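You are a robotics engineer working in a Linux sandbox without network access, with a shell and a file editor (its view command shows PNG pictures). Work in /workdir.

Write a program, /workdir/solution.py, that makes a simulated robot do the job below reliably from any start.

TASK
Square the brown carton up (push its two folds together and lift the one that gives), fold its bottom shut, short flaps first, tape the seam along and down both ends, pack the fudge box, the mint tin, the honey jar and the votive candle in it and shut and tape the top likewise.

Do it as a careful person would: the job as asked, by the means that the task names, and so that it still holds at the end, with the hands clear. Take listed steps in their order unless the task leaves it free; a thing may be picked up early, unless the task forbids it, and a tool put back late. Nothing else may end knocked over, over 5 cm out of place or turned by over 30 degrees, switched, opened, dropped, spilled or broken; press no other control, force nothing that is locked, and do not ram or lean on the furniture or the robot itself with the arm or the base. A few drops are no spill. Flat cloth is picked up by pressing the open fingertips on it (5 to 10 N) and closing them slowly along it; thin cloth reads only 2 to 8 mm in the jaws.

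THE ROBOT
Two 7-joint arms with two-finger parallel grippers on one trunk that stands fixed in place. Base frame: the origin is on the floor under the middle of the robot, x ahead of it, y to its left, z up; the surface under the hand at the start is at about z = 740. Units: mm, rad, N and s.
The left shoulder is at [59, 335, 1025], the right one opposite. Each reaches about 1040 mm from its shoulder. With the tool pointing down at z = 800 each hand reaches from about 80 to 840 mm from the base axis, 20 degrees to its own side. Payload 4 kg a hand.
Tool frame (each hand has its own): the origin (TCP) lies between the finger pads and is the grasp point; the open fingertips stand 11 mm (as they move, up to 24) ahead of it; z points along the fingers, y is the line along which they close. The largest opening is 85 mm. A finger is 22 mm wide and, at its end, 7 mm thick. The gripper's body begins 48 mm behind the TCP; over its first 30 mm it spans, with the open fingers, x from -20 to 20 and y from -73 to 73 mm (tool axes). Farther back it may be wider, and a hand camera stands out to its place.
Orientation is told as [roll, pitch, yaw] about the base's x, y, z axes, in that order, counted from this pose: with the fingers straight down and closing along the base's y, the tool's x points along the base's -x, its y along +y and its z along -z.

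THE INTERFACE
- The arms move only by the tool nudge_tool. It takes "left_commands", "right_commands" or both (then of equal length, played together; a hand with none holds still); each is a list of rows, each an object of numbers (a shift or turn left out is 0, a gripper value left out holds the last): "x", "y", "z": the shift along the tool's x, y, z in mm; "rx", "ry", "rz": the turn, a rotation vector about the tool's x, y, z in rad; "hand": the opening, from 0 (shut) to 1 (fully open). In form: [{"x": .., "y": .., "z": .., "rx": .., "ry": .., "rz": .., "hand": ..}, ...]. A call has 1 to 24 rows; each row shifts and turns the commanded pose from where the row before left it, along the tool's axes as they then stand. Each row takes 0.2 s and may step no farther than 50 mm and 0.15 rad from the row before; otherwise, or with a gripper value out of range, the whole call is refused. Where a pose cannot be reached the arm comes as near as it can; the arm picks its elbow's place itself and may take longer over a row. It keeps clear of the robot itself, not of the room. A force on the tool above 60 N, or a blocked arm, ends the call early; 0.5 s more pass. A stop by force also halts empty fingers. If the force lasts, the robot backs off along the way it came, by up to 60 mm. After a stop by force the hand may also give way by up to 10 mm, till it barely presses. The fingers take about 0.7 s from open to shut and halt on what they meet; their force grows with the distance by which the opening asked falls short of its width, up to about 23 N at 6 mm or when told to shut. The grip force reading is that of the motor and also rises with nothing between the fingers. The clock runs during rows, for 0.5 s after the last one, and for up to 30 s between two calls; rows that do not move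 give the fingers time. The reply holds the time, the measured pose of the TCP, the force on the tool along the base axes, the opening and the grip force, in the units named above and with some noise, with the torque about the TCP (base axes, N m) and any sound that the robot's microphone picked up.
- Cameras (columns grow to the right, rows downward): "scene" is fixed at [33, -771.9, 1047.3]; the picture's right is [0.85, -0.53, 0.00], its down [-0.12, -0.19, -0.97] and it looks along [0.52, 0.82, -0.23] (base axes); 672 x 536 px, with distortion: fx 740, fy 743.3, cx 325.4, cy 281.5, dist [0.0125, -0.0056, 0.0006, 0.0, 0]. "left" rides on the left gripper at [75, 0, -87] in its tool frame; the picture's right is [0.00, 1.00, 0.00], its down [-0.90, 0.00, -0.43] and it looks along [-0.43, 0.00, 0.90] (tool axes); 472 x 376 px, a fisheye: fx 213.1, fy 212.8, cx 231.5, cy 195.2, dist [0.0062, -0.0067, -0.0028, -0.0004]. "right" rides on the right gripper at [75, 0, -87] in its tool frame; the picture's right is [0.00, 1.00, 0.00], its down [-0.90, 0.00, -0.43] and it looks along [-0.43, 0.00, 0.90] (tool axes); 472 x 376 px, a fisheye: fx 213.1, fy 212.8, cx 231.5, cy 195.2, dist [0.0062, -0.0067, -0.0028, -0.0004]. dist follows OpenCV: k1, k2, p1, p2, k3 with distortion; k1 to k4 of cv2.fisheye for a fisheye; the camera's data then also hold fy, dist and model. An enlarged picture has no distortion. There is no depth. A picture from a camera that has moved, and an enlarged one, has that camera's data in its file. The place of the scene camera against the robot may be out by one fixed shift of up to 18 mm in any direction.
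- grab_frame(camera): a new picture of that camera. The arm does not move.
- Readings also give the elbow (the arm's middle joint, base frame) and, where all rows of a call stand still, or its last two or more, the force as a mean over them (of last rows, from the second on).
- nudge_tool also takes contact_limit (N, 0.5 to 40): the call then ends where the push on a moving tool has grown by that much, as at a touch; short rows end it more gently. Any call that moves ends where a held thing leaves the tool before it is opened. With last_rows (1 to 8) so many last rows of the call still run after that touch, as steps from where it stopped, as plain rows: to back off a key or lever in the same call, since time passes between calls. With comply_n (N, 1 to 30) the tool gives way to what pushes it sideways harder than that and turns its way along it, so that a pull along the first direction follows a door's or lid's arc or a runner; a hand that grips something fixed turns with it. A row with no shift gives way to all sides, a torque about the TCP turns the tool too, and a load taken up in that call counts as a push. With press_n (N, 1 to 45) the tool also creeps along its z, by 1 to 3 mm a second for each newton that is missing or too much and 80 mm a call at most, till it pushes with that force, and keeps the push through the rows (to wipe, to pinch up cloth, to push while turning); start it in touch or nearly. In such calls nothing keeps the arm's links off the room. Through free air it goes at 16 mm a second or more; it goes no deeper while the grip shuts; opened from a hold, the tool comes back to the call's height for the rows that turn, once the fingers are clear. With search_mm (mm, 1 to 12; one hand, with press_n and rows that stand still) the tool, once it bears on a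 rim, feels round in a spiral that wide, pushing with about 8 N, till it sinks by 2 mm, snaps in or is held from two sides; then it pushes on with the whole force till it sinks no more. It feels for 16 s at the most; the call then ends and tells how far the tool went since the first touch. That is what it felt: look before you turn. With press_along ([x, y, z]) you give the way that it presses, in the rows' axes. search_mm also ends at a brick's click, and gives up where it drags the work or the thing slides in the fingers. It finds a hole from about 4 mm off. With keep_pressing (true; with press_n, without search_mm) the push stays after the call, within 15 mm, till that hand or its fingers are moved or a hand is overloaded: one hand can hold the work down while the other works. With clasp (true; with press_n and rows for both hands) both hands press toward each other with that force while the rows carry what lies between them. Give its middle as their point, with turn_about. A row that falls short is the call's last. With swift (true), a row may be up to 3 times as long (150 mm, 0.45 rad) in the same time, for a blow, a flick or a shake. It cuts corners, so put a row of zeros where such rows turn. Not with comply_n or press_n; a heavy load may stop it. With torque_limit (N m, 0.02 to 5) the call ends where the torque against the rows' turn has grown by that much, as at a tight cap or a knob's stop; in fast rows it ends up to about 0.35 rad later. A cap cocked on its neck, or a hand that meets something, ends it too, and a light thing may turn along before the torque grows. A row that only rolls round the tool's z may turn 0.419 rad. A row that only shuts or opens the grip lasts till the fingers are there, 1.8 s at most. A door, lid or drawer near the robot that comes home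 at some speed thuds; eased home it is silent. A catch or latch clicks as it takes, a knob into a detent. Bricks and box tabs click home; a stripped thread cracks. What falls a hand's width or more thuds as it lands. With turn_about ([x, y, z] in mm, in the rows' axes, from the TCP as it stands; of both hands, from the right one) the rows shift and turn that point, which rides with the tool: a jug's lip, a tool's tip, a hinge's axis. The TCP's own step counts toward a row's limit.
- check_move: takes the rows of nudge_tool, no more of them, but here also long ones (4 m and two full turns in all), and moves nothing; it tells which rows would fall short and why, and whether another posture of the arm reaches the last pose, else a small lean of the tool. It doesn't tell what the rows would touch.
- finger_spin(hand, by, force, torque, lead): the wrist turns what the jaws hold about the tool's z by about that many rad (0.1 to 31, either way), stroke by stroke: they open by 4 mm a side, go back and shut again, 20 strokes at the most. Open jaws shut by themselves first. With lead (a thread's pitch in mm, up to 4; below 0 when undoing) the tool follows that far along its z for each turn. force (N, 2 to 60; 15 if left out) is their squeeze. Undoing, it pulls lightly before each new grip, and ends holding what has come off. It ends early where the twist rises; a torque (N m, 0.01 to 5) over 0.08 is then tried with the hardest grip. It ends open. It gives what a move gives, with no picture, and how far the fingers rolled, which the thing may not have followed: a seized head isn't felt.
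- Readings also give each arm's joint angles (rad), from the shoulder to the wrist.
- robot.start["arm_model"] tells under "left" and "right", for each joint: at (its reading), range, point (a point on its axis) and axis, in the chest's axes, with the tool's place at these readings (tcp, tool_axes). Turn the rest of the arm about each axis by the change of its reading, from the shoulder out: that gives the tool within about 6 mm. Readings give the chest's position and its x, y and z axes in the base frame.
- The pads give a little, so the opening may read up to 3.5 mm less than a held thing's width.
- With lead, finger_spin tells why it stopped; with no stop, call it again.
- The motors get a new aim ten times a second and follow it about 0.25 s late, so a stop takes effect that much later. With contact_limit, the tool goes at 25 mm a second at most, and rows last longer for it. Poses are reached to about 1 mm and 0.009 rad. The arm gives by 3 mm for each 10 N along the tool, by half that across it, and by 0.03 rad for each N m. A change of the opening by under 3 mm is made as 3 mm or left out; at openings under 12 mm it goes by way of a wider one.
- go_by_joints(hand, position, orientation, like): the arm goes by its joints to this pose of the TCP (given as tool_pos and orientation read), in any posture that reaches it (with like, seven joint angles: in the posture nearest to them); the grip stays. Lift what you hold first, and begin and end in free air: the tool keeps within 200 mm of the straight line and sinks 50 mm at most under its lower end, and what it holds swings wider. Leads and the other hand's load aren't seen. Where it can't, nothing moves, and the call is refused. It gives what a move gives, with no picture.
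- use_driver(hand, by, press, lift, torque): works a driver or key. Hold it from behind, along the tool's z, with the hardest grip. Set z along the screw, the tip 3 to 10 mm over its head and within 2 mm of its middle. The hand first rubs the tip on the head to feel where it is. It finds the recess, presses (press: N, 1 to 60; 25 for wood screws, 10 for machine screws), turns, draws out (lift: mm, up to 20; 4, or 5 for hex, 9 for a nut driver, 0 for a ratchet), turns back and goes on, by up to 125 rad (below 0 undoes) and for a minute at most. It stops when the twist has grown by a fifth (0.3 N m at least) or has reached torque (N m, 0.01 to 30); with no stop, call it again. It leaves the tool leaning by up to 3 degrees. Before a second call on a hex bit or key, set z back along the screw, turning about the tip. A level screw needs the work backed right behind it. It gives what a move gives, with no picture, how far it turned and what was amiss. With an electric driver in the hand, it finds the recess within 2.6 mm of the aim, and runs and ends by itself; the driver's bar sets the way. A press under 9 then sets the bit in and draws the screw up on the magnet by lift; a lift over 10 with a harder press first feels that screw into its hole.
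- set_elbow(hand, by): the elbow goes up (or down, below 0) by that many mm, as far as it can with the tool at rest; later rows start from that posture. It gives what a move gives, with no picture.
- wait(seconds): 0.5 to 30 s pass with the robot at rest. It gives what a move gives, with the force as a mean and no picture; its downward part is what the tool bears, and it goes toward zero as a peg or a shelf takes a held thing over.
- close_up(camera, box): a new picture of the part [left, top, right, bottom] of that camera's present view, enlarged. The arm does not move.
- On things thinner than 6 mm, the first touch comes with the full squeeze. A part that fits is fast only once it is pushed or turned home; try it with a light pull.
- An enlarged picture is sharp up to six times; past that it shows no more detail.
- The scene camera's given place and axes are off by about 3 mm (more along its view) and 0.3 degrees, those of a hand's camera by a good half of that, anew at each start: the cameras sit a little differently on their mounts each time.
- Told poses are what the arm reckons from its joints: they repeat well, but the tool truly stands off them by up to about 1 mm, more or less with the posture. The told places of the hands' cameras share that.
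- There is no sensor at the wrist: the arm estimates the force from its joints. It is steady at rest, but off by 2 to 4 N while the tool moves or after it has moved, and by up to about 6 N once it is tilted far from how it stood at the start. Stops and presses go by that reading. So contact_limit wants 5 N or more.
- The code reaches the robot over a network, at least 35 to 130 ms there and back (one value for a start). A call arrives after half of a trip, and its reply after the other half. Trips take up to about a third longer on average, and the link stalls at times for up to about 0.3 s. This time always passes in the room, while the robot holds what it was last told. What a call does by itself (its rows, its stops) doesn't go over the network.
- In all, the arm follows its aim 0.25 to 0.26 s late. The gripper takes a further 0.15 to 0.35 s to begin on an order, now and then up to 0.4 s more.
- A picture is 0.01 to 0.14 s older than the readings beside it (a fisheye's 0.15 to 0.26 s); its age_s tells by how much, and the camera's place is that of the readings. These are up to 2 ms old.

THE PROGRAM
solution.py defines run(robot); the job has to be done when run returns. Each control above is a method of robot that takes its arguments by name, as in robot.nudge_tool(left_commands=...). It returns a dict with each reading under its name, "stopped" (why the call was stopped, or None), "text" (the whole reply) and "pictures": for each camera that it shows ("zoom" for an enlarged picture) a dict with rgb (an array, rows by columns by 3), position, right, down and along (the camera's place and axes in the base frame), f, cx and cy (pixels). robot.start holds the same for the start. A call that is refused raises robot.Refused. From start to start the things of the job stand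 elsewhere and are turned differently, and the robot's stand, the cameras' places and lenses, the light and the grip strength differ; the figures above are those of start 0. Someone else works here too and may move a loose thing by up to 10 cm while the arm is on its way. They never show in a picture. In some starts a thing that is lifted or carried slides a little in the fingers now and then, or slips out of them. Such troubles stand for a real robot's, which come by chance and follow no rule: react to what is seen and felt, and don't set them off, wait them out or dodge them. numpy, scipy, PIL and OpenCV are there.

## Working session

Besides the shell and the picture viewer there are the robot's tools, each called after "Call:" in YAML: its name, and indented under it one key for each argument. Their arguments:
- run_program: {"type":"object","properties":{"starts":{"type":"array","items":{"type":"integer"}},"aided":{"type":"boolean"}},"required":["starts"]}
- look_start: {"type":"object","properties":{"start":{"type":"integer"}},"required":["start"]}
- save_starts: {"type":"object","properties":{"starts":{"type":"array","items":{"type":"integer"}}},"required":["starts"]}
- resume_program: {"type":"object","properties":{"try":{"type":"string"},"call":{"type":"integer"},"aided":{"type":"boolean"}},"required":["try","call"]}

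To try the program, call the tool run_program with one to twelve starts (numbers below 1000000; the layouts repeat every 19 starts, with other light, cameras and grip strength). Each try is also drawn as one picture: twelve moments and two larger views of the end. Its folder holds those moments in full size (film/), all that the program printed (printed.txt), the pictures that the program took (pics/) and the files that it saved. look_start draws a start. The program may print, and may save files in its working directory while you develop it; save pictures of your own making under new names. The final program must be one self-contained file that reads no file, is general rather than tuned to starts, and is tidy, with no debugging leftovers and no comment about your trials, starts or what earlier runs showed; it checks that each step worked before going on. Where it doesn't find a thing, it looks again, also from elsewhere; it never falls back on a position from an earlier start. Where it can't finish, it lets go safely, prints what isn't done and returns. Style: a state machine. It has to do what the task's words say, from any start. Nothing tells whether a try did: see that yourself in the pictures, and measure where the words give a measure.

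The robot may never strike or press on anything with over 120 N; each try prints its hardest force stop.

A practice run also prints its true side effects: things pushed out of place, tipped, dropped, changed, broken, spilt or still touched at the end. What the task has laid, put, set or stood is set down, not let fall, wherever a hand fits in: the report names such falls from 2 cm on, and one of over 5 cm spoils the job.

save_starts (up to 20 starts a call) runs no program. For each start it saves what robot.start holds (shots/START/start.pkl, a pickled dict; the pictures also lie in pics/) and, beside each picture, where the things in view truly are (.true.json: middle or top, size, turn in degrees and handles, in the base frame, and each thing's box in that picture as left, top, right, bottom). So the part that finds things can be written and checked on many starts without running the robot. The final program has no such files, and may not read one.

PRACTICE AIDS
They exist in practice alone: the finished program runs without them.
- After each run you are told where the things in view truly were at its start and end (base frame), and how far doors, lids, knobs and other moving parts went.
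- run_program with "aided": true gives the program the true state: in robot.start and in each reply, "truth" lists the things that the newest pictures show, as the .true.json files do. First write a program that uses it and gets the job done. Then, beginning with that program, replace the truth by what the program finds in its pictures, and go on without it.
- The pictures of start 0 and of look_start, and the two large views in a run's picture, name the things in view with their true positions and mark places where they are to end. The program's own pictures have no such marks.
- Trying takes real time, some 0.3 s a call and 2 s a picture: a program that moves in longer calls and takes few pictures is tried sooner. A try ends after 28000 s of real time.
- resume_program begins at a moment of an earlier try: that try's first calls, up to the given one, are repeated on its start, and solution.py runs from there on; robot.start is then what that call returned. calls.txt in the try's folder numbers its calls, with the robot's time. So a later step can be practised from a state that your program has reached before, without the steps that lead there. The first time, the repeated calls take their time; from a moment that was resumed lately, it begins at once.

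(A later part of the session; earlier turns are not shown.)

```bash
cd /workdir && sed -n 1,430p src/d_job.py
```

```text
# ---------------------------------------------------------------- the job

STEPS = ("square the carton up", "fold the bottom shut", "tape the bottom", "turn the carton over",
         *("pack the " + good.name for good in GOODS), "fold the top shut", "tape the top")
SAFE_LEVEL = TABLE + 330.0
CARRY_LIFT = 200.0
MOST_SETBACKS = 6
GUN = "tape gun"


class Job:
    """The state machine: each state is a method that returns the name of the next one.

    After a setback the hands let go, and the job goes on with the state named in resume.
    """

    def __init__(self, robot):
        self.robot, self.hands = robot, Hands(robot)
        self.end = "bottom"
        self.done, self.resume = [], None
        self.carton = Place(450, -150)
        self.station = self.leaflet = self.lifted_from = None
        self.gun = self.gun_home = self.gun_hang = None
        self.gun_rest, self.gun_hold = "flat", MIDDLE_HOLD
        self.goods = {}
        self.side = 1

    def run(self):
        state, setbacks = "survey", Counter()
        while state:
            self.resume = state
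            try:
                state = getattr(self, state)()
            except (Setback, self.robot.Refused) as setback:
                print(f"{state} ({self.end}): {setback}")
                setbacks[state, len(self.done)] += 1
                going_on = self.let_go() and setbacks[state, len(self.done)] <= MOST_SETBACKS
                state = self.resume if going_on else None
        missing = [step for step in STEPS if step not in self.done]
        print("Not done: " + ", ".join(missing) if missing else "The carton is packed and taped.")

    def tick(self, step):
        if step not in self.done:
            self.done.append(step)

    def let_go(self):
        """Lay down what the hands hold and take them clear of everything; False if that fails."""
        hands = self.hands
        try:
            hands.wait(0.5)
            self.rise("right" if hands.load["right"] == GUN else "left")
            self.rise("left" if hands.load["right"] == GUN else "right")
            for hand, load in hands.load.items():
                if load == GUN:
                    self.return_gun()
                elif load:
                    self.put_back(hand)
        except (Setback, self.robot.Refused) as setback:
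            print(f"letting go: {setback}")
            return False
        return True

    def rise(self, hand):
        """Take a hand off the carton's side, or off what its fingers are round, and up."""
        hands = self.hands
        position, axes = hands.aim[hand] = hands.pose(hand)
        outside = self.carton.local(position)[:2]
        outside -= np.clip(outside, (-HALF_WIDTH, -HALF_LENGTH), (HALF_WIDTH, HALF_LENGTH))
        if hands.load[hand] == GUN:
            position = position + 25 * self.carton.t * np.sign(outside[1]) * (position[2] < SAFE_LEVEL - 100)
        elif hands.opening(hand) < 8 and norm(outside) > 1 and position[2] < TOP[self.end] + FLAP:
            position = position + 20 * unit(outside[0] * self.carton.n + outside[1] * self.carton.t)
        height = lack(position[2], TOP[self.end] + FLAP + (190 if hands.load[hand] == GUN else 70))
        try:
            hands.go(**{hand: [(position, axes), (position + Z * height, axes)]}, step=30)
        except OutOfReach:
            hands.go(**{hand: [hands.eased(hand, (position + Z * height, axes))]}, step=30)

    # ------------------------------------------------------------ looking

    def surroundings(self, without=None):
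        """The convex parts of what stands about the carton."""
        parts = [(block(2000, 2000, 0, TABLE - 30), "table")]
        parts += leaflet_shape(*self.leaflet.values) if self.leaflet else []
        if GUN not in (without, self.hands.load["right"]):
            parts += gun_shape(self.gun_rest)(*self.gun.values)
        for good in GOODS:
            if good.name in self.goods and good != without:
                parts += good_shape(good)(*self.goods[good.name].values)
        return parts

    def parked(self, hand):
        y = float(np.clip(self.carton.y + SIDE[hand] * 360, -620, 620))
        return vec(380, y, SAFE_LEVEL), frame(-Z, X), FULL_OPENING

    def aside(self, hand):
        """Where a hand is well away from the carton."""
        return vec(330, SIDE[hand] * 560, SAFE_LEVEL + 30), frame(-Z, X), FULL_OPENING

    def untwist(self, hand):
        """Bring an arm back to its usual posture, off to the side and with the wrist nearly straight."""
        hands, outward = self.hands, heading(SIDE[hand] * 20)
        hands.go(**{hand: [self.aside(hand)]})
        with suppress(self.robot.Refused):
            return hands.go_by_joints(hand, *hands.pose(hand))
        fingers = unit(outward - 0.6 * Z)
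        pose = hands.arms[hand].shoulder + 400 * outward + 260 * Z + WRIST_BACK * fingers, frame(fingers, Z)
        hands.go(**{hand: [pose]})
        with suppress(self.robot.Refused):
            hands.go_by_joints(hand, *pose)

    def look_down(self, point, distance):
        """A picture from over the point, with the left hand parked."""
        hands = self.hands
        poses = {"left": [self.parked("left")], "right": [hands.eased("right", above(point, distance))]}
        hands.go(**poses)
        for hand in filter(hands.twisted, HANDS):
            self.untwist(hand)
            hands.go(**poses)
        views = hands.look("right")
        hands.true_up()
        return views

    def overviews(self):
        """Pairs of pictures of the whole table, from one place after another."""
        hands = self.hands
        middle = vec(np.clip(self.carton.x, 380, 520), np.clip(self.carton.y, -330, -60), TABLE)
        for x, y in ((20, 0), (-70, -60), (80, 60), (-120, -330), (100, -300)):
            hands.both([[hands.eased(hand, above(middle + vec(x, y + offset, 0), 470))
                         for hand, offset in zip(HANDS, (380, -40))]])
            yield hands.look(*HANDS)

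    def locate(self, form):
        """Find the carton in that form from above; gives the fit's further values."""
        for distance, shift in ((210, 0 * X), (300, -40 * X), (330, 50 * X - 60 * Y)):
            top = self.carton.at(0, 0, form.level) + shift
            result = find_carton(self.look_down(top, distance), form, self.carton, 170)
            if result:
                self.carton = carton_place(result)
                if norm(self.carton.foot[:2] - top[:2]) < 70:
                    return result.values[3:]
        raise Setback(f"the carton is not seen {form.name}")

    def see_carton(self, hand, form):
        """Find the carton with one hand alone, which may be loaded; gives the picture."""
        pose = above(self.carton.at(0, 0, form.level), 210)[:2]
        self.hands.go(**{hand: [self.hands.eased(hand, pose)]}, step=40)
        views = self.hands.look(hand)
        result = find_carton(views, form, self.carton, 170)
        if not result:
            raise Setback(f"the carton is not seen {form.name}")
        self.carton = carton_place(result)
        return views[0]

    def at_station(self):
        return self.carton.close_to(self.station, 40, 12)

    def locate_at_station(self, form):
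        """Find the standing carton, and carry it back if it has been pushed off its station."""
        self.locate(form)
        if not self.at_station():
            self.carry(form, TABLE + 90, 42)
            self.locate(form)

    def glance(self, form):
        """With both hands at the carton, see that it is still where they expect it."""
        result = settle(self.hands.look(*HANDS), form.shape, self.carton, form.extra, least=0.4)
        if not result or not self.carton.close_to(Place(*result.values[:3]), 13, 5):
            raise Setback("the carton is not where the hands expect it")
        self.hands.true_up()

    def survey(self):
        """Find everything from above and choose where the carton is to stand."""
        hands = self.hands
        views = []
        if not hands.table:
            views = [hands.view(hand, self.robot.start["pictures"][hand]) for hand in HANDS]
            flat = find_carton(views, FLAT, self.carton, 350)
            self.carton = carton_place(flat) if flat else self.carton
        for fresh in self.overviews():
            views += fresh
            flat = find_carton(fresh[1:], FLAT, self.carton, 350)
            self.carton = carton_place(flat) if flat else self.carton
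            self.gun = find_gun(fresh, self.carton, 600)[0] or self.gun
            self.leaflet = find_leaflet(views, Place(700, self.carton.y), 300)
            for good in GOODS:
                place = find_good(fresh, good, Place(470, self.carton.y + 250), 380)
                self.goods.update({good.name: place} if place else {})
            if flat and self.gun and len(self.goods) == len(GOODS):
                self.side = slot_side(fresh[1:], self.carton)
                self.station = self.choose_station(views)
                return "square_up"
        raise Setback("the carton, the tape gun or one of the goods is not found")

    def reassess(self):
        """See from several places how far the carton has been erected, and go on from there."""
        forms = {"survey": FLAT, "stand_up": TUBE, "fold_short": open_form("bottom")}
        centre = self.carton.at(0, 0, TABLE)
        views = self.look_down(centre + 30 * X + 70 * Y, 480)
        for shift in (-70 * Y, 70 * X):
            views = views[-1:] + self.look_down(centre + shift, 480)
            fits = {}
            for state, form in forms.items():
                rough = find_carton(views, form, self.carton, 200)
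                fits[state] = rough and settle(views, form.shape, carton_place(rough), form.extra)
            if any(fits.values()):
                state = max(filter(fits.get, fits), key=lambda name: fits[name].support)
                self.carton = carton_place(fits[state])
                return state
        raise Setback("the carton is neither flat nor squared up")

    def choose_station(self, views):
        """The place with the most room for the carton and the hands, well within reach."""
        grid = level_grid((450, -200), 300, 330, TABLE, 5)
        bare = np.max([view.sample("table", grid) * view.sample("seen", grid) for view in views], axis=0)
        inside = np.all(np.abs(self.carton.local(grid)[..., :2]) < (HALF_TUBE + 8, FLAT_HALF_LENGTH + 8), axis=-1)
        taken = grid[cv2.blur(np.maximum(bare, inside).astype(np.float32), (3, 3)) < 0.4]
        goods = np.array([place.foot for place in self.goods.values()])
        gun = self.gun.world([GUN_ROLL, MIDDLE_HOLD.point, GUN_ROLLER])
        leaflet = self.leaflet.world(slab((0,), range(-210, 211, 30), (0,))) if self.leaflet else None

        def cost(place):
            def gap(points, half_n=HALF_WIDTH):
                return np.linalg.norm(np.maximum(np.abs(place.local(points)[:, :2]) - (half_n, HALF_LENGTH), 0), axis=1)
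            total = ((place.x - 440) / 10) ** 2 + ((place.y + 200) / 12) ** 2
            total += 5 * (gap(taken, HALF_TUBE) < 6).sum()
            total += (lack(gap(goods), 90) ** 2).sum() / 4 + (lack(gap(gun), (115, 110, 60)) ** 2).sum() / 4
            return total + (0 if leaflet is None else lack(gap(leaflet).min(), 105) ** 2 / 6)
        return min((Place(x, y) for x in range(370, 521, 10) for y in range(-330, -99, 10)), key=cost)

    # ------------------------------------------------------------ erecting

    def fold_fingers(self, stance, lifted, backed, lift_lean=4.0, back_lean=0.0):
        """Both hands' waypoints with the fingers' inner edges at two points (along, height).

        The stance is how far beyond the folds' middle the fingers are, and how far they pitch.
        """
        carton, (offset, pitch), pair = self.carton, stance, []
        along = carton.t * self.side
        for (v, z), lean, outward in ((lifted, lift_lean, along), (backed, back_lean, -along)):
            axes = turn(carton.n * self.side, -lean) @ turn(carton.t, pitch) @ frame(-Z, outward)
            edge = carton.at(offset, 0, TABLE + z + 5 * sin(abs(pitch))) + along * v
            pair.append(tip_at(edge + axes[:, 0] * 11, axes))
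        return pair[::self.side]

    def beside_folds(self, stance, height):
        return self.fold_fingers(stance, (FLAT_HALF_LENGTH + 7, height), (-FLAT_HALF_LENGTH - 7, height))

    def bending_fingers(self, stance, bend):
        """The fingers at the folds of the carton as it opens."""
        short = bend.opened - bend.rolled
        lifted = vec(bend.hinge, BOARD) + 220 * vec(cos(bend.rolled), sin(bend.rolled))
        backed = vec(bend.hinge, BOARD) + 150 * vec(-cos(short), sin(short))
        across = unit(backed - lifted) * bend.squeeze
        lifted += across + BOARD * vec(max(sin(bend.rolled), sin(min(short, 90))), -1)
        lifted[1] = max(lifted[1], 1.5 + 11 * sin(bend.lift_lean))
        slope = max(bend.back_lean, short - 90)
        backed -= across + BOARD * vec(sin(short), cos(short)) + bend.overlap * vec(sin(slope), cos(slope))
        return self.fold_fingers(stance, lifted, backed, bend.lift_lean, bend.back_lean)

    def choose_stance(self):
        """The stance at the flat carton's folds with room for both hands, within their reach."""
        things = Obstacles(self.surroundings())

        def cost(stance):
            pairs = [self.beside_folds(stance, 10)]
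            pairs += [self.bending_fingers(stance, Bend(*row)) for row in OPENING[2::3] + EASING[-2:]]
            room = min(things.room(*pose) for pose in pairs[0])
            return lack(room, 6) + self.hands.strain(pairs) + abs(stance[0]) / 20 + abs(stance[1]) / 3
        return min(product(range(-40, 41, 10), range(-12, 13, 4)), key=cost)

    def square_up(self):
        """Push the folds together, lift the one that gives and bend the carton past square."""
        hands, fold, self.resume = self.hands, FLAT_HALF_LENGTH, "survey"
        for _ in range(4):
            stance = self.choose_stance()
            hands.both([self.beside_folds(stance, 90)])
            result = settle(hands.look(*HANDS), flat_shape, self.carton, least=0.4)
            if not result:
                raise Setback("the flat carton is not where it was")
            before, self.carton = self.carton, carton_place(result)
            if self.carton.close_to(before, 12, 4):
                break
        hands.both([self.beside_folds(stance, z) for z in (70, 18)], step=25)
        self.glance(FLAT)
        self.resume = "reassess"
        hands.both([self.fold_fingers(stance, (fold + gap, z), (-fold - gap, 1)) for gap, z in
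                    ((7, 1.5), (-4, 1.5), (-8, 16.5), (-14, 16.5))], step=5)
        self.check_squeeze()
        for rows, step in ((LIFTING, 8), (OPENING, 13)):
            hands.both([self.bending_fingers(stance, Bend(*row)) for row in rows], step=step)
        hands.wait(3)
        hands.both([self.bending_fingers(stance, Bend(*row)) for row in EASING], step=18)
        lifter, backer = HANDS[::self.side]
        along = self.carton.t * self.side
        hands.go(**{lifter: [hands.shifted(lifter, along * v + Z * z) for v, z in ((10, 0), (25, 30), (50, 240))],
                    backer: [hands.shifted(backer, -along * v + Z * z) for v, z in ((10, 0), (20, 30), (40, 130))]})
        self.carton = Place(*self.carton.at(0, 7 * self.side, 0)[:2], self.carton.yaw)
        return "stand_up"

    def check_squeeze(self):
        pushes = [SIDE[hand] * self.hands.force(hand) @ self.carton.t for hand in HANDS]
        if min(pushes) < 1 or sum(pushes) < 7:
            raise Setback("the hands do not feel the carton between them")

    def squeeze(self, pair_at):
        """Close the clasp on the carton's end walls and check that it bears."""
        self.hands.true_up()
        self.hands.both([pair_at(4), pair_at(-6)], step=9)
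        self.check_squeeze()

    def carry(self, form, height, slant):
        """Lift the carton between both hands, clasped at that height, and set it down at its station."""
        hands, start, over = self.hands, self.carton, form.level + 100 - height

        def pitched(pitch, gap, share=0.0, lift=0.0):
            place = start.towards(self.station, share)
            return clasp(place.at(0, 0, height + lift), place.t, gap, turn(place.t, pitch) @ place.n, slant)

        def cost(pitch):
            pairs = [pitched(pitch, gap, share) for gap in (25, -6) for share in (0, 1)]
            return hands.strain(pairs) + hands.strain([pitched(pitch, 45, 0, over)]) / 2 + abs(pitch) / 4
        pair_at = partial(pitched, min(range(-30, 31, 5), key=cost))
        hands.both([pair_at(45, 0, over), pair_at(25)])
        self.glance(form)
        self.squeeze(pair_at)
        hands.both([pair_at(-6, share, 65) for share in (0, 0.5, 1)] + [pair_at(-6, 1, 10)], step=20, spin=3.5)
        hands.both([pair_at(-6, 1, -2), pair_at(8, 1, -1)], step=6)
        self.carton = self.station
        hands.both([pair_at(25, 1), pair_at(45, 1, over)])

    def stand_up(self):
        """Stand the squared carton at its station with its bottom flaps up."""
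        hands, self.resume = self.hands, "reassess"
        height, _ = self.locate(TUBE)
        if height < 2 * HALF_WIDTH - 15:
            raise Setback("the carton has not stayed square")
        self.tick("square the carton up")
        if not self.carton.close_to(self.station, 25, 5):
            self.carry(TUBE, TUBE.level - 28, 55)
            self.locate(TUBE)
        start = self.carton

        def pair_at(gap, angle=0.0, lift=0.0):
            place = start.towards(self.station, angle / 90)
            rotation = turn(place.t, angle)
            centre = place.at(0, 0, TABLE + HALF_WIDTH * cos(angle) + HALF_TUBE * sin(angle) + lift)
            return clasp(centre + rotation @ (38 * Z - 32 * place.n), place.t, gap,
                         rotation @ (place.n * cos(50) + Z * sin(50)), 12)
        hands.both([pair_at(50, 0, 120), pair_at(30)])
        self.glance(TUBE)
        self.squeeze(pair_at)
        hands.both([pair_at(-6, angle, 22) for angle in np.linspace(0, 90, 13)], step=25)
        hands.both([pair_at(-6, 90, -1), pair_at(5, 90)], step=8)
        self.carton = self.station
        hands.both([pair_at(35, 90), pair_at(60, 90, 130)], step=30)
        return "fold_short"

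    def turn_over(self):
        """Turn the carton over between both hands, so that its open top is up."""
        self.locate(roof_form("bottom", 90.0))
        hands, start = self.hands, self.carton

        def pair_at(gap, z, angle=0.0, slant=22.0):
            place, pair = start.towards(self.station, angle / 180), []
            for position, axes, opening in clasp(place.at(0, 0, TABLE + z), place.t, gap, place.n, slant):
                pair.append((position, frame(axes[:, 2], turn(place.t, angle) @ place.n), opening))
            return pair
        hands.both([pair_at(70, 220), pair_at(30, 92)])
        self.glance(roof_form("bottom", 90.0))
        self.squeeze(lambda gap: pair_at(gap, 92))
        hands.both([pair_at(-6, 140), pair_at(-6, 185, 0, 0)], step=15, spin=4.6)
        hands.both([pair_at(-6, 185, angle, 0) for angle in (45, 90, 135, 180)])
        hands.both([pair_at(-6, 130, 180), pair_at(-6, 100, 180)], step=15, spin=4.6)
        hands.both([pair_at(-6, 86, 180)], step=5)
        self.carton, self.end, self.resume = self.station, "top", "check_open"
        hands.both([pair_at(8, 88, 180), pair_at(35, 95, 180)], step=12)
        hands.both([pair_at(70, 260, 180)])
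        return "check_open"

    def check_open(self):
        self.locate(open_form("top"))
        self.tick("turn the carton over")
        return "pack"

    # ------------------------------------------------------------ folding

    def flap_finger(self, hinge, inward, axes, angle, radius, clear):
        """The waypoint with a shut finger's edge on the outside of a flap that stands at the angle."""
        point = (hinge + radius * (Z * cos(angle) + inward * sin(angle))
                 + (BOARD + clear) * (Z * sin(angle) - inward * cos(angle)))
        return tip_at(point + axes[:, 0] * 10 * np.clip((80 - angle) / 12, -1, 1), axes)

    def fold_short(self):
        """Bend both short flaps far inwards, so that they spring back no higher than level."""
        hands = self.hands
        self.locate_at_station(open_form(self.end))
        carton = self.carton

        def pair_at(angle, clear=0.0, lift=0.0):
            return [raised(self.flap_finger(
                carton.at(0, side * (HALF_LENGTH - BOARD), TOP[self.end] - 2 * BOARD), -side * carton.t,
                frame(-Z - side * carton.t * 0.2 * min(1, angle / 60), side * carton.t), angle, 52, clear), lift)
                for side in (1, -1)]
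        hands.both([pair_at(0, 40, 70)])
        self.glance(open_form(self.end))
        hands.both([pair_at(0, 10)])
        hands.both([pair_at(angle) for angle in np.linspace(0, 156, 14)], step=14)
        hands.wait(8)
        hands.both([pair_at(angle) for angle in (140, 120, 105, 90, 70)] + [pair_at(70, 0, 130)])
        return "fold_long"

    def fold_long(self):
        """Fold both long flaps down over the short ones; they spring back to a roof."""
        hands = self.hands
        self.locate_at_station(roof_form(self.end, 0.0))
        carton = self.carton

        def pair_at(angle, clear=0.0, lift=0.0):
            return [raised(self.flap_finger(
                carton.at(side * (HALF_WIDTH - BOARD), side * 16, TOP[self.end] - BOARD), -side * carton.n,
                frame(turn(carton.t, side * 10 * min(1, angle / 45)) @ turn(carton.n, -side * 30) @ -Z, side * carton.n),
                angle, 56, clear), lift + BOARD * sin(angle)) for side in (1, -1)]
        hands.both([pair_at(0, 25, 70)])
        self.glance(roof_form(self.end, 0.0))
        hands.both([pair_at(0, 10)])
        hands.both([pair_at(angle) for angle in np.linspace(0, 97, 10)], step=12)
        hands.wait(4)
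        hands.both([pair_at(angle) for angle in (80, 65, 50, 35)] + [pair_at(35, 20, 90)])
        if min(self.locate(roof_form(self.end, 50.0))) < 35:
```

```bash
cd /workdir && sed -n 431,840p src/d_job.py
```

```text
            raise Setback("a long flap has not stayed folded")
        self.tick(f"fold the {self.end} shut")
        return "spot_gun"

    # ------------------------------------------------------------ taping

    def gun_grasp(self, swing=0.0, lift=0.0):
        """The pose that holds the gun's handle, lifted about the roller by the angle of swing."""
        gun, point = self.gun, self.gun_hold.point
        n, t, z = rested(point, self.gun_rest)
        grip = gun.at(n, t, max(z + 7, TABLE + 30) + lift)
        return grip + (150 - point[0]) * (gun.n * (1 - cos(swing)) + Z * sin(swing)), frame(-Z, -gun.n)

    def gun_carried(self):
        return self.hands.eased("right", (vec(480, self.carton.y - 350, TABLE + 430), frame(-Z, X)))

    def swing_gun_clear(self):
        """Take the hanging gun away from the carton, and only then turn it."""
        position, axes = self.gun_carried()
        self.hands.go(right=[(position, self.hands.aim["right"][1]), (position, axes)], spin=7)

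    def over_gun(self, lift):
        return self.hands.eased("right", (*self.gun_grasp(0, lift), 55))

    def spot_gun(self):
        """Bring the right hand over the gun till that is seen lying flat where it is expected."""
        hands, self.resume = self.hands, "seek_gun"
        self.gun_rest, self.gun_hold = "flat", MIDDLE_HOLD
        for _ in range(4):
            hands.go([self.parked("left")], [self.over_gun(300), self.over_gun(160)])
            place, rest = find_gun(hands.look("right"), self.gun, 220)
            if rest != "flat":
                break
            before, self.gun = self.gun, place
            if place.close_to(before, 20, 8):
                return "tape"
        raise Setback("the tape gun does not lie where it did")

    def seek_gun(self):
        """Look for the gun all over the table, and from nearer at how it rests."""
        for views in self.overviews():
            rough, _ = find_gun(views, self.carton, 650)
            for shift in (110 * Y, -110 * Y, -90 * X) if rough else ():
                place, rest = find_gun(self.look_down(rough.at(0, 0, TABLE) + shift, 380), rough, 150)
                if place:
                    self.gun, self.gun_rest = place, rest
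                    return {"flat": "spot_gun", "flipped": "flip_gun"}.get(rest, "topple_gun")
        raise Setback("the tape gun is not found")

    def topple_gun(self):
        """Take the gun that stands on its edge by its roll and lay it over: on its plate, given room."""
        hands, gun, self.resume = self.hands, self.gun, "spot_gun"
        n, _, hub = rested(GUN_ROLL, self.gun_rest)
        things = Obstacles(self.surroundings(GUN) + open_shape(self.end)(*self.carton.values))

        def pose(side, angle, back=0.0):
            rotation = turn(gun.n, -side * angle)
            reach = rotation @ (Z * (hub - TABLE + 36 + back) - side * 24 * gun.t)
            return gun.at(n, side * 24, TABLE + angle / 5) + reach, rotation @ frame(-Z, -gun.n)

        def cost(side):
            way = [pose(side, 48), pose(side, 48, 55)]
            return (lack(things.room(*way[1], FULL_OPENING), 15) + hands.arms["right"].strain(way)
                    - side * np.sign(GUN_RESTS[self.gun_rest][0]))
        side = min((1, -1), key=cost)
        hands.go(right=[hands.eased("right", (*pose(side, 0, 230), FULL_OPENING)), pose(side, 0, 60)])
        self.feel_down("right", pose(side, 0), "beside the tape roll")
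        hands.grip("right", 0)
        hands.go(right=[pose(side, angle) for angle in range(0, 49, 8)], step=10)
        hands.grip("right", FULL_OPENING)
        hands.go(right=[pose(side, 48, 55)], step=8)
        hands.go(right=[hands.eased("right", pose(side, 0, 230))])
        self.gun = Place(*gun.at(0, side * 75, 0)[:2], gun.yaw)
        return "spot_gun"

    def flip_gun(self):
        """Let the gun hang by its handle's end, swing it past plumb and lay it on its other face."""
        hands, self.gun_hold, self.resume = self.hands, END_HOLD, "spot_gun"
        things = Obstacles(self.surroundings(GUN) + open_shape(self.end)(*self.carton.values))
        poses = [(self.gun_grasp()[0], turn(self.gun.t, lean) @ frame(-Z, self.gun.n), 55)
                 for lean in (0, -15, 15, -30, 30)]
        pose = min(poses, key=lambda p: hands.arms["right"].strain([p]) + lack(things.room(*p), 10))
        hands.go(right=[hands.eased("right", raised(pose, 300)), raised(pose, 70)])
        self.feel_down("right", pose, "beside the gun's handle")
        self.shut_on_gun()
        hands.go(right=[hands.eased("right", raised(pose[:2], 380))], step=20)
        self.swing_gun_clear()
        position, axes = hands.aim["right"]
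        hands.go(right=[hands.eased("right", (position, turn(Y, -70) @ axes))], spin=7)
        hands.wait(2)
        self.return_gun()
        return "spot_gun"

    def feel_down(self, hand, waypoint, where):
        self.hands.true_up()
        if not self.hands.go(**{hand: [waypoint]}, touch=10):
            raise Setback(f"the fingers met something {where}")

    def shut_on_gun(self):
        hands = self.hands
        hands.grip("right", 0)
        if not 15 < hands.opening("right") < 28:
            hands.grip("right", 55)
            raise Setback("the fingers did not shut on the gun's handle")
        hands.load["right"], self.gun_home = GUN, self.gun_home or self.gun

    def take_gun(self):
        hands = self.hands
        hands.go(right=[self.over_gun(160)])
        for lift in (50, 0):
            self.feel_down("right", self.gun_grasp(0, lift), "beside the gun's handle")
            place = place_by_handle(hands.look("right"), self.gun)
            if not place or not self.gun.close_to(place, 11, 4):
                raise Setback("the tape gun has been moved")
        self.shut_on_gun()
        hands.go(right=[self.gun_grasp(0, 150)], step=15)
        hands.go(right=[hands.eased("right", self.gun_grasp(0, 360))])

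    def tip_gun(self):
        """With the left hand, tip the gun in the right one till its handle rests on the palm."""
        hands, grip = self.hands, vec(470, -340, TABLE + 450)

        def finger(droop, clear=0.0):
            ahead, up = Y * cos(droop) - Z * sin(droop), Y * sin(droop) + Z * cos(droop)
            return tip_at(grip + 127 * ahead + (17 + clear) * up - 15 * X, frame(-Y - Z, X))
        hands.go(right=[(grip, frame(-Z, -Y))], spin=7)
        hands.go([raised(hands.aim["left"], 190), finger(0, 60), finger(0, 10)])
        hands.go([finger(droop) for droop in np.linspace(0, GUN_HANG[3], 6)], step=12)
        hands.go([finger(GUN_HANG[3], 120)])
        self.swing_gun_clear()

    def return_gun(self):
        """Stand the hanging gun on its roller where it came from, and lay its handle down."""
        hands, droop = self.hands, self.gun_hold.droop
        self.gun, self.gun_rest = self.gun_home, "flat"
        try:
            hands.go(right=[self.gun_carried()], spin=7)
        except OutOfReach:
            hands.go_by_joints("right", *self.gun_carried())
        hands.go(right=[hands.eased("right", self.gun_grasp(droop, 420 - 5 * droop)), self.gun_grasp(droop, 28)], spin=7)
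        hands.go(right=[self.gun_grasp(swing) for swing in np.arange(droop - 2, -1, -10)], step=15)
        hands.load["right"] = self.gun_home = None
        hands.grip("right", 55)
        hands.go(right=[self.gun_grasp(0, 80), self.over_gun(300)])

    def roller_at(self, along, height, pitch):
        """The right hand's waypoint with the gun's roller there, from the middle of the seam."""
        carton, hang = self.carton, gun_axes(self.gun_hang[3])
        axes = turn(carton.n, pitch) @ np.column_stack([-Z, -carton.t, -carton.n]) @ hang.T
        return carton.at(0, along, TOP[self.end] + height) - axes @ (self.gun_hang[:3] + hang @ GUN_ROLLER), axes

    def measure_gun(self):
        """See with the left camera how the gun hangs in the right hand."""
        hands, carton = self.hands, self.carton
        self.gun_hang = vec(*GUN_HANG)
        pose = self.roller_at(-250, TABLE + 130 - TOP[self.end], 0)
        middle = carton.at(0, -200, TABLE + 250)
        for rise in (40, 28):
            back = carton.t * cos(rise) + Z * sin(rise)
            hands.go([(middle + back * 200 - carton.n * CAMERA_OUT, frame(-back, carton.n), FULL_OPENING)],
                     [raised(pose, 60), pose], spin=7)
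            result = fit(hands.look("left"), held_gun_shape(*hands.pose("right")), GUN_HANG, (15, 1, 15, 8),
                         WIDE_REACHES)
            if result.support > 0.4 and np.all(np.abs(result.values - GUN_HANG) < (25, 5, 25, 12)):
                self.gun_hang = result.values
                hands.true_up()
                return
        raise Setback("the gun is not seen in the hand")

    def holding_flaps(self, along, height, opening):
        """The left hand's waypoint with a finger on either side of the seam."""
        carton = self.carton
        return tip_at(carton.at(0, along, TOP[self.end] + height),
                      frame(-Z * cos(20) - carton.t * sin(20), -carton.t), opening)

    def bracing(self, height):
        """The left hand's waypoint on the far flap, out of the way of the gun."""
        carton, things, poses = self.carton, Obstacles(self.surroundings()), []
        for azimuth in (35, 30, 25):
            axes = frame(-(carton.t * cos(azimuth) + carton.n * sin(azimuth)) * cos(33) - Z * sin(33), Z)
            poses.append(tip_at(carton.at(58, 75, TOP[self.end] - 13) + axes[:, 0] * 10, axes))
        best = min(poses, key=lambda pose: lack(things.room(*pose), 10)
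                   + self.hands.arms["left"].strain([pose]))
        return raised(best, height + 13)

    def lay_tape(self):
        """Roll the tape up the right end, along the seam and down the left end, and cut it."""
        hands, carton, edge = self.hands, self.carton, HALF_LENGTH
        deeper = np.zeros(3)

        def roll(rows, **options):
            hands.go(right=[(position + deeper, axes) for position, axes in (self.roller_at(*row) for row in rows)],
                     **options)

        def bear(row, way, force):
            for _ in range(3):
                missing = force + hands.force("right") @ way
                if -7 < missing < 2:
                    break
                deeper[:] += way * np.clip(missing, -1, 4)
                roll([row], step=5)
        hands.go([self.holding_flaps(30, 150, 75), self.holding_flaps(0, 85, 75)],
                 [self.roller_at(-200, 40, 30), self.roller_at(-160, -45, 56)], spin=7)
        hands.true_up()
        hands.go([self.holding_flaps(0, height, opening) for height, opening in (
            (50, 75), (42, 62), (42, 62), (28, 62), (28, 44), (28, 44), (28, 44), (12, 44),
            (12, 26), (12, 26), (12, 26), (-10, 26))], step=8)
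        hands.sounds.clear()
        roll([(-134, -45, 56)], step=20)
        roll([(-118, -45, 56)], step=5)
        bear((-118, -45, 56), carton.t, 7)
        roll([(-118, -4, 56)], step=8)
        if not hands.heard("rip"):
            raise Setback("the tape has not taken on the end wall")
        deeper[:] /= 2
        roll([(-120, 6, 52), (-119, 12, 44), (-110, 12, 34), (-100, 8, 28), (-90, 6, 25)], step=12, spin=5.7)
        deeper[:] = 0
        bear((-90, 6, 25), -Z, 6)
        roll([(-60, 6, 20)], step=12)
        hands.go([self.holding_flaps(0, 25, 40), self.holding_flaps(50, 60, 40), self.bracing(60), self.bracing(10)])
        hands.go([self.bracing(-13)], step=6)
        for rows in ([(0, 6, 15), (50, 7, 10), (80, 8, 5)], [(105, 9, -10), (113, 10, -25)]):
            roll(rows, step=14, spin=5.7)
            hands.lift_elbow("right")
        roll([(edge + 12 * sin(a), 12 * cos(a), pitch) for a, pitch in ((30, -35), (60, -42), (90, -48))],
             step=15, spin=5.7)
        hands.sounds.clear()
        roll([(116, -8, -50), (112, -14, -50), (110, -28, -50)], step=6)
        bear((110, -28, -50), -carton.t, 5)
        with suppress(OutOfReach):
            roll([(110, -50, -50)], step=6)
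        roll([(120, -50, -46), (126, -50, -36), (134, -50, -26)], step=10, spin=4.6)
        roll([(170, -30, -26)], step=15)
        roll([(170, 60, -10), (-100, 120, 10)])
        hands.go([self.bracing(60)])
        self.resume = "check_tape"
        if not hands.heard("snap"):
            raise Setback("the tape was not heard to part")

    def tape(self):
        """Take the gun, tape the seam unless that is done, and lay the gun back where it was."""
        self.resume = "spot_gun"
        self.take_gun()
        if f"tape the {self.end}" not in self.done:
            self.tip_gun()
            self.see_carton("left", roof_form(self.end, 60.0))
            if not self.at_station():
                self.resume = "stand_back"
                raise Setback("the carton has been pushed off its station")
            self.measure_gun()
            self.lay_tape()
        self.return_gun()
        return "check_tape"

    def stand_back(self):
        self.locate_at_station(roof_form(self.end, 60.0))
        return "spot_gun"

    def check_tape(self):
        """See that the tape lies along the whole seam and down both ends."""
        hands, level = self.hands, TOP[self.end]
        self.locate(roof_form(self.end, 90.0))
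        carton = self.carton
        parts = {"seam": (hands.look("right")[0], np.arange(-100, 101, 5), (level,))}
        hands.both([[above(carton.at(0, SIDE[hand] * 270, level), 170) for hand in HANDS]])
        for hand, view in zip(HANDS, hands.look(*HANDS)):
            parts[hand + " end"] = view, (SIDE[hand] * HALF_LENGTH,), level - np.arange(12, 33, 4)
        for name, (view, ts, zs) in parts.items():
            if taped_share(view, carton, ts, zs) < 0.85:
                self.resume = "spot_gun"
                raise Setback(f"the tape does not lie on the {name}")
        self.tick(f"tape the {self.end}")
        if self.gun_home:
            return "spot_gun"
        return "turn_over" if self.end == "bottom" else "finish"

    # ------------------------------------------------------------ packing

    def grip_height(self, good):
        """How high over a good's foot the TCP holds it."""
        return max(good.height - 28, 4) + (4 if good.length else 0) + finger_length(good.width)

    def leaning(self, good, camera):
        """The hand's axes at a good: it leans to the camera's side or away, as it will in the carton."""
        return frame(-Z * cos(good.lean) + np.sign(good.slot[1]) * camera * sin(good.lean), camera)

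    def pick_pose(self, good, yaw):
        return self.goods[good.name].at(0, 0, TABLE + self.grip_height(good)), self.leaning(good, heading(yaw))

    def place_pose(self, good, lift):
        """The pose with the good that high over its slot; higher up it is over the carton's middle."""
        carton, (across, along), share = self.carton, good.slot, np.clip((170 - lift) / 120, 0, 1)
        tilt = good.tilt * share
        height = 1.5 * BOARD + lift + self.grip_height(good) * cos(tilt) + good.width / 2 * sin(abs(tilt))
        return (carton.at(across * share, along, TABLE + height),
                turn(carton.t, -tilt) @ self.leaning(good, -np.sign(along) * carton.t))

    def choose_grasp(self, good):
        """The hand and the yaw with the most room about the good, within that arm's reach."""
        things = Obstacles(self.surroundings(good) + open_shape("top")(*self.carton.values))
        place, inside = self.goods[good.name], [self.place_pose(good, lift) for lift in (50, CARRY_LIFT)]

        def cost(grasp):
            arm, pose = self.hands.arms[grasp[0]], self.pick_pose(good, grasp[1])
            room = min(things.room(*raised(pose, z), good.width + 22) for z in (0, 40, 80, 120))
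            strain = arm.strain([pose, raised(pose, CARRY_LIFT), *inside])
            roll = abs(arm.roll(*pose) - arm.middle_roll)
            return lack(room, 15) + 2 * strain + roll / 25 + lack(150, roll) / 3 - SIDE[grasp[0]]
        return min(product(HANDS, (place.yaw, place.yaw + 180) if good.length else range(0, 360, 15)), key=cost)

    def approach(self, good):
        """Bring a hand over the good till it is seen where it is expected; gives the hand and its yaw."""
        hands = self.hands
        for _ in range(4):
            hand, yaw = self.choose_grasp(good)
            other, pose = HANDS[hand == "left"], (*self.pick_pose(good, yaw), FULL_OPENING)
            hands.both([[hands.shifted(h, Z * lack(hands.aim[h][0][2], TABLE + CARRY_LIFT + 20)) for h in HANDS]])
            hands.go(**{other: [self.aside(other)]})
            hands.go(**{hand: [raised(pose, CARRY_LIFT), raised(pose, 100)]})
            before = self.goods.pop(good.name)
            place = find_good(hands.look(hand), good, before, 170)
            if not place:
                raise Setback(f"the {good.name} is not where it was")
            self.goods[good.name] = place
            if place.close_to(before, 15, 15 if good.length else 90):
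                return hand, yaw + wrap(place.yaw - yaw, 180) if good.length else yaw
        raise Setback(f"the {good.name} is not seen twice in one place")

    def pick(self, good):
        """Take the good from the table; gives the hand that holds it."""
        hands, (hand, yaw) = self.hands, self.approach(good)
        place = self.goods[good.name]
        pose = self.lifted_from = self.pick_pose(good, yaw)
        for lift in (45, 0):
            self.feel_down(hand, (*raised(pose, lift), good.width + 22), "at the " + good.name)
            result = settle(hands.look(hand), good_shape(good), place, least=0.4)
            if not result or not place.close_to(Place(*result.values), 10, 8 if good.length else 90):
                raise Setback(f"the {good.name} has been moved")
        hands.grip(hand, 0)
        if abs(hands.opening(hand) - good.width) > 5:
            hands.grip(hand, good.width + 22)
            raise Setback(f"the fingers did not shut on the {good.name}")
        hands.load[hand] = good.name
        hands.go(**{hand: [raised(pose, 40), raised(pose, CARRY_LIFT)]}, step=35)
        return hand

    def put_back(self, hand):
        """Set a good down where it was taken from."""
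        hands, pose = self.hands, self.lifted_from
        hands.go(**{hand: [raised(pose, CARRY_LIFT), raised(pose, 70)]})
        hands.go(**{hand: [pose]}, touch=9)
        hands.load[hand] = None
        hands.grip(hand, hands.opening(hand) + 22)
        hands.go(**{hand: [raised(pose, CARRY_LIFT)]})

    def next_good(self):
        return next((good for good in GOODS if "pack the " + good.name not in self.done), None)

    def seek_good(self):
        """Look for the next good all over the table, and then in the carton."""
        good = self.next_good()
        for views in self.overviews():
            place = find_good(views, good, Place(470, self.carton.y + 150), 500)
            if place:
                self.goods[good.name] = place
                return "pack"
        self.locate(open_form("top"))
        if not lies_inside(self.hands.look("right")[0], good, self.carton):
            raise Setback(f"the {good.name} is not found")
        self.tick("pack the " + good.name)
        return "pack"

    def pack(self):
        """Put the next good into the carton."""
        hands, good = self.hands, self.next_good()
        if not good:
            return "fold_short"
        if good.name not in self.goods:
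            return "seek_good"
        hand = self.pick(good)
        self.see_carton(hand, open_form("top"))
        way = [self.place_pose(good, lift) for lift in (CARRY_LIFT, 170, 50, 1)]
        hands.go(**{hand: way[:1]})
        hands.true_up()
        if not hands.go(**{hand: way[1:]}, touch=9) and hands.aim[hand][0][2] > way[-1][0][2] + 12:
            raise Setback(f"the {good.name} met something on its way into the carton")
        hands.load[hand] = None
        del self.goods[good.name]
        hands.grip(hand, good.width + 8)
        hands.go(**{hand: way[-2::-1]}, step=30)
        if not lies_inside(self.see_carton(hand, open_form("top")), good, self.carton):
            raise Setback(f"the {good.name} is not seen in the carton")
        self.tick("pack the " + good.name)
        return "pack"

    def finish(self):
        self.hands.both([[self.parked(hand) for hand in HANDS]])
        return None


def run(robot):
    Job(robot).run()
```

```bash
cd /workdir && cat src/b_vision.py
```

```text
# ---------------------------------------------------------------- vision

def colour_ratios(rgb):
    logs = np.log(cv2.GaussianBlur(np.asarray(rgb, np.float32) + 2, (0, 0), 0.7))
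    return np.dstack([logs[..., 0] - logs[..., 1], logs[..., 1] - logs[..., 2], logs[..., 1]])


def table_colour(rgb):
    """The ratios of the green table top, which fills much of the picture."""
    ratios = colour_ratios(rgb)
    green = (ratios[..., 0] < -0.05) & (ratios[..., 0] > -0.5) & (ratios[..., 2] > math.log(60))
    if green.mean() < 0.03:
        raise Setback("the table is not in view")
    return np.median(ratios[green], axis=0)


class View:
    """A picture of a hand's fisheye camera, without what the hand and its load hide."""

    def __init__(self, picture, reference, position, axes, opening, loaded=False):
        self.picture = picture
        self.eye = np.array(picture["position"], float)
        self.axes = np.column_stack([picture["right"], picture["down"], picture["along"]])
        self.ratios = colour_ratios(picture["rgb"]) - reference
        self.layers = {"rgb": np.asarray(picture["rgb"], np.float32),
                       "yellow": self.ratios[..., 1].astype(np.float32)}
        rows, columns = np.indices(self.ratios.shape[:2])
        seen = (np.hypot(columns - picture["cx"], rows - picture["cy"]) < 1.07 * picture["f"])
        seen = seen.astype(np.uint8)
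        half, end = opening / 2, finger_length(opening)
        for s in (1, -1):
            for points in (slab((-13, 13), (s * (half - 2), s * (half + 11)), (end + 2, end - 40)),
                           np.vstack([slab((-16, 18), (s * (half - 2), s * (half + 26)), (end - 36,)),
                                      slab((-22, 22), (0, s * 80), (-70,))])):
                self.hide(seen, position + points @ axes.T)
        self.hide(seen, position + slab((-22, 22), (-45, 45), (-45, -80)) @ axes.T)
        if loaded:
            self.hide(seen, position + slab((-50, 50), (-half - 3, half + 3), (-15, 35)) @ axes.T)
        self.layers["seen"] = seen.astype(np.float32)

    def hide(self, seen, points):
        cv2.fillConvexPoly(seen, cv2.convexHull(np.round(self.project(points)).astype(np.int32)), 0)

    def project(self, points):
        p, (k1, k2, k3, k4) = self.picture, self.picture["dist"][:4]
        local = (points - self.eye) @ self.axes
        radius = np.hypot(local[..., 0], local[..., 1]) + 1e-9
        angle = np.minimum(np.arctan2(radius, local[..., 2]), 1.5)
        a2 = angle * angle
        scale = angle * (1 + a2 * (k1 + a2 * (k2 + a2 * (k3 + a2 * k4)))) / radius
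        return np.stack([p["cx"] + p["f"] * local[..., 0] * scale,
                         p["cy"] + p["fy"] * local[..., 1] * scale], axis=-1)

    def pixel_size(self, points):
        return np.linalg.norm(points - self.eye, axis=1) / self.picture["f"]

    def layer(self, colour):
        """How much each pixel is of that colour, from 0 to 1."""
        if colour.startswith("not "):
            return 1 - self.layer(colour[4:])
        if colour not in self.layers:
            start, end, radius, (darkest, brightest) = COLOURS[colour]
            offset, stretch = self.ratios[..., :2] - start, np.subtract(end, start)
            share = np.clip(offset @ stretch / (stretch @ stretch), 0, 1)
            distance = np.linalg.norm(offset - share[..., None] * stretch, axis=-1)
            light = np.minimum(self.ratios[..., 2] - darkest, brightest - self.ratios[..., 2])
            like = np.minimum(0.5 + 1.5 * (1 - distance / radius), 0.5 + 2.5 * light)
            self.layers[colour] = np.clip(like, 0, 1).astype(np.float32)
        return self.layers[colour]

    def sample(self, colour, points):
        """The layer at a two-dimensional array of points."""
        pixels = self.project(points).astype(np.float32)
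        return cv2.remap(self.layer(colour), pixels[..., 0], pixels[..., 1], cv2.INTER_LINEAR)

    def share(self, colour, points):
        """How much of what is seen of the points has that colour."""
        seen = self.sample("seen", points[None])
        return float((self.sample(colour, points[None]) * seen).sum() / max(seen.sum(), 0.5 * len(points)))


def level_grid(centre, half_x, half_y, z, step):
    xs, ys = (np.arange(-(half // step), half // step + 1) * step for half in (half_x, half_y))
    return vec(centre[0], centre[1], z) + xs[:, None, None] * X + ys[None, :, None] * Y


def outline_bands(half_n, half_t, inner, gap, outer):
    """A pattern: bands inside and outside a rectangle, or a circle where half_t is None."""
    def bands(n, t):
        depth = np.hypot(n, t) - half_n if half_t is None else np.maximum(abs(n) - half_n, abs(t) - half_t)
        return (depth < 0) & (depth > -inner), (depth > gap) & (depth < gap + outer)
    return bands, math.hypot(half_n, half_t or 0) + 1.5 * (gap + outer)


def search(views, pattern, colours, z, near, reach, yaws=(0,), step=3.0):
    """Where at height z the pattern's two areas best show the two colours: score, place, view."""
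    bands, size = pattern
    grid = level_grid(near, reach + size, reach + size, z, step)
    allowed = np.abs(grid[..., :2] - near[:2]).max(axis=-1) <= reach
    window = level_grid((0, 0), size, size, 0, step)
    seen = [view.sample("seen", grid) for view in views]
    maps = [[view.sample(colour, grid) * mask for colour in colours] for view, mask in zip(views, seen)]
    best = (0.0, None, None)
    for yaw in yaws:
        kernels = [(band / band.sum()).astype(np.float32)
                   for band in bands(window @ heading(yaw), window @ heading(yaw + 90))]
        for view, mask, layers in zip(views, seen, maps):
            score = allowed.astype(np.float32)
            for kernel, layer in zip(kernels, layers):
                score *= cv2.filter2D(layer, -1, kernel) / (0.15 + 0.85 * np.maximum(
                    cv2.filter2D(mask, -1, kernel), 0.5))
            cell = np.unravel_index(score.argmax(), score.shape)
            if score[cell] > best[0]:
                best = (float(score[cell]), Place(*grid[cell][:2], yaw), view)
    return best


def silhouette(view, parts, spacing=3.0):
    """For each part, its uncovered outline: corner pairs, shares between them and normals."""
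    cones = []
    for points, _ in parts:
        rays = points - view.eye
        local = rays @ frame(rays.mean(axis=0), view.axes[:, 0])
        first = cv2.convexHull((1000 * local[:, :2] / local[:, 2:]).astype(np.float32),
                               returnPoints=False).ravel()
        second = np.roll(first, -1)
        normals = unit(np.cross(rays[first], rays[second]))
        cones.append((first, second, normals * -np.sign(normals @ rays.mean(axis=0))[:, None]))
    outlines = []
    for (points, _), (first, second, normals) in zip(parts, cones):
        lengths = np.linalg.norm(points[second] - points[first], axis=1)
        ends = np.cumsum(lengths)
        along = np.arange(spacing / 2, ends[-1], spacing)
        edge = np.searchsorted(ends, along)
        share = (1 - (ends[edge] - along) / lengths[edge])[:, None]
        beyond = points[first[edge]] * (1 - share) + points[second[edge]] * share + 4 * normals[edge]
        bare = np.all([((beyond - view.eye) @ cone[2].T).max(axis=1) > 0 for cone in cones], axis=0)
        outlines.append((first[edge][bare], second[edge][bare], share[bare], normals[edge][bare]))
    return outlines


def edge_offsets(view, colour, points, normals, reach):
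    """How far along each normal the colour ends, how clearly, and whether that is in view."""
    step = view.pixel_size(points).mean() / 2
    count, width = int(reach / step) + 3, 6
    offsets = np.arange(-count - width, count + width + 1) * step
    lines = points[:, None] + normals[:, None] * offsets[None, :, None]
    kernel = np.r_[np.ones(width), 0, -np.ones(width)][None].astype(np.float32) / width
    seen = cv2.erode(view.sample("seen", lines), np.ones((1, 2 * width + 1), np.uint8)) > 0.99
    drop = cv2.filter2D(view.sample(colour, lines), -1, kernel) * seen
    peak = (drop * (1 - 0.3 * np.abs(offsets) / offsets[-1]))[:, width:-width].argmax(axis=1) + width
    rows, window = np.arange(len(peak)), np.arange(-4, width + 1)
    blend = view.sample("rgb", lines)[rows[:, None], peak[:, None] + window]
    blend = blend - blend[:, -1:]
    inside = (blend * blend[:, :1]).sum(axis=2) / ((blend[:, :1] ** 2).sum(axis=2) + 1e-6)
    edge = offsets[peak] + (window[0] - 0.5 + np.clip(inside, 0, 1).sum(axis=1)) * step
    return edge, drop[rows, peak], seen[:, count + width]


Fit = namedtuple("Fit", "values support doubt")
SWELL = 0.5
WIDE_REACHES = (25, 18, 12, 8, 5, 4, 3)


def fit(views, shape, values, spread, reaches=(14, 10, 6, 4, 3)):
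    """Move a shape's outline onto the edges in the views; spread is how far the values may be off.

    Blur makes an outline swell or shrink all round, which is one more unknown. The support is
    the share of the visible outline that found its edge; the doubt tells for each value how
    loosely the edges fix it.
    """
    start = np.array(values, float)
    values, prior = start.copy(), np.diag(1 / np.array([*spread, SWELL]) ** 2)
    for reach in reaches:
        parts = shape(*values)
        nudged = [shape(*(values + 0.1 * row)) for row in np.eye(len(values))]
        slopes, errors, found = [np.empty((0, len(prior)))], [[]], [np.empty(0, bool)]
        for view in views:
            for k, (first, second, share, normals) in enumerate(silhouette(view, parts)):
                if not (len(first) and parts[k][1]):
                    continue
                points, *moved = (p[k][0][first] * (1 - share) + p[k][0][second] * share
                                  for p in (parts, *nudged))
                error, height, seen = edge_offsets(view, parts[k][1], points, normals, reach)
                columns = [((m - points) * normals).sum(axis=1) / 0.1 for m in moved]
                slopes.append(np.column_stack([*columns, view.pixel_size(points)])[seen])
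                errors.append(error[seen])
                found.append(height[seen] > 0.35)
        slopes, errors, found = np.vstack(slopes), np.hstack(errors), np.hstack(found)
        if found.sum() < 12:
            return Fit(values, 0.0, np.array(spread, float))
        change = np.zeros(len(prior))
        for scale in (reach, reach / 2, reach / 3):
            weight = found / (1 + ((errors - slopes @ change) / scale) ** 2) / 4
            information = slopes.T @ (slopes * weight[:, None]) + prior
            change = np.linalg.solve(information, slopes.T @ (weight * errors) + prior @ [*(start - values), 0])
        values = values + change[:-1]
    support = float(np.mean(found & (np.abs(errors - slopes @ change) < 3)))
    return Fit(values, support, np.sqrt(np.diag(np.linalg.inv(information)))[:-1])


def settle(views, shape, place, extra=(), least=0.5):
    """The fit of a thing on the table from a rough place on, or None if it does not hold."""
    result = fit(views, shape, (*place.values, *extra), (30, 30, 15, *[20] * len(extra)))
    return result if result.support >= least and result.doubt[:2].max() < 2.5 else None


def find_carton(views, form, near, reach):
    """The fit of the carton in that form, at the place expected or within reach of it."""
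    result = settle(views, form.shape, near, form.extra, least=0.7)
    if result:
        return result
    score, place, view = search(views, outline_bands(*form.half_sizes, 10, 2, 10), ("card", "not card"),
                                form.level, near.foot, reach, range(-88, 90, 4), 4.0)
    return settle([view], form.shape, place, form.extra) if score > 0.25 else None


def carton_place(result):
    return Place(*result.values[:2], wrap(result.values[2], 180))


def find_good(views, good, near, reach):
    half = good.width / 2
    sizes, yaws = ((good.length / 2, half), range(-90, 90, 10)) if good.length else ((half, None), (0,))
    score, place, view = search(views, outline_bands(*sizes, 60, 5, 12), (good.name, "table"),
                                TABLE + good.height, near.foot, reach, yaws)
    result = score > 0.25 and settle([view], good_shape(good), place, least=0.4)
    return Place(*result.values) if result else None


def gun_likeness(view, place, rest):
    """How well the colours on top of the handle and of the roll agree with a gun that rests so."""
    roll = np.vstack([drum(GUN_ROLL, 45, -24, 24), drum(GUN_ROLL, 54, -12, 12)])
    roll = place.world(rested(roll[(roll[:, 1] > 24) | (roll[:, 2] > 0)], rest))
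    roll = roll[roll[:, 2] > roll[:, 2].max() - 22]
    handle = place.world(rested(slab(range(-145, -50, 5), (-21, -13), (-4, 4)), rest))
    return view.share("handle", handle) * (1 - view.share("handle", roll)) * min(1, 5 * view.share("tape", roll))


def place_by_handle(views, near):
    """The exact place of the gun that lies flat near that place, or None."""
    result = fit(views, handle_shape, near.values, (30, 30, 15), WIDE_REACHES)
    return Place(*result.values) if result.support > 0.6 else None


def find_gun(views, near, reach):
    """The gun's place and the way it rests, both None if its handle is not found."""
    score, handle, view = search(views, outline_bands(55, 9, 9, 12, 12), ("handle", "not handle"),
                                 TABLE + 38, near.foot, reach, range(-90, 90, 6), 4.0)
    best, found = 0.2, (None, None)
    if score < 0.4:
        return found
    for rest, yaw in product(GUN_RESTS, (handle.yaw, handle.yaw + 180)):
        middle = Place(handle.x, handle.y, yaw).world(-rested(vec(-92, -17, 0), rest))
        result = fit([view], gun_shape(rest), (*middle[:2], yaw), (30, 30, 15), WIDE_REACHES)
        place = Place(*result.values[:2], wrap(result.values[2]))
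        score = result.support * gun_likeness(view, place, rest)
        if score > best:
            best, found = score, (place, rest)
    return (place_by_handle([view], found[0]) or found[0], "flat") if found[1] == "flat" else found


def find_leaflet(views, near, reach):
    """The middle of the leaflet's white lower edge."""
    def bands(n, t):
        return ((n > 0) & (n < 10) & (abs(t) < 205),
                (n > -16) & (n < -4) & (abs(t) < 205) | (n > 0) & (n < 25) & (abs(abs(t) - 245) < 20))
    score, place, _ = search(views, (bands, 280), ("paper", "not paper"), TABLE, near.foot, reach,
                             range(-30, 31, 2), 4.0)
    return place if score > 0.3 else None


def slot_side(views, flat):
    """1 if the slot between the upper flaps is nearer to the left fold, else -1."""
    def darkness(side):
        points = flat.world(slab(np.r_[-115:-60:4, 60:115:4], side * np.arange(28, 44), (TABLE + FLAT_THICKNESS,)))
        return sum(view.share("not card", points) for view in views)
    return 1 if darkness(1) >= darkness(-1) else -1


def colour_inside(view, good, carton):
    """The greatest share of the good's colour in a patch of its size over the carton's floor."""
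    grid = carton.world(slab(range(-60, 61, 2), range(-96, 97, 2), (TABLE + BOARD + good.height,)))
    grid = grid.reshape(61, -1, 3)
    return cv2.blur(view.sample(good.name, grid) * view.sample("seen", grid), (15, 15)).max()


def lies_inside(view, good, carton):
    return colour_inside(view, good, carton) > 0.25


def taped_share(view, carton, alongs, heights):
    """At how many of these places the seam's middle is yellower than the card to both sides."""
    def yellow(ns):
        points = carton.world(slab(ns, alongs, heights)).reshape(len(ns), -1, 3)
        return view.sample("yellow", points).mean(axis=0)
    card = np.minimum(yellow((-50, -45, -40)), yellow((40, 45, 50)))
    return float(np.mean(np.minimum(yellow((-12, -8, -4)), yellow((4, 8, 12))) > card + 0.17))
```

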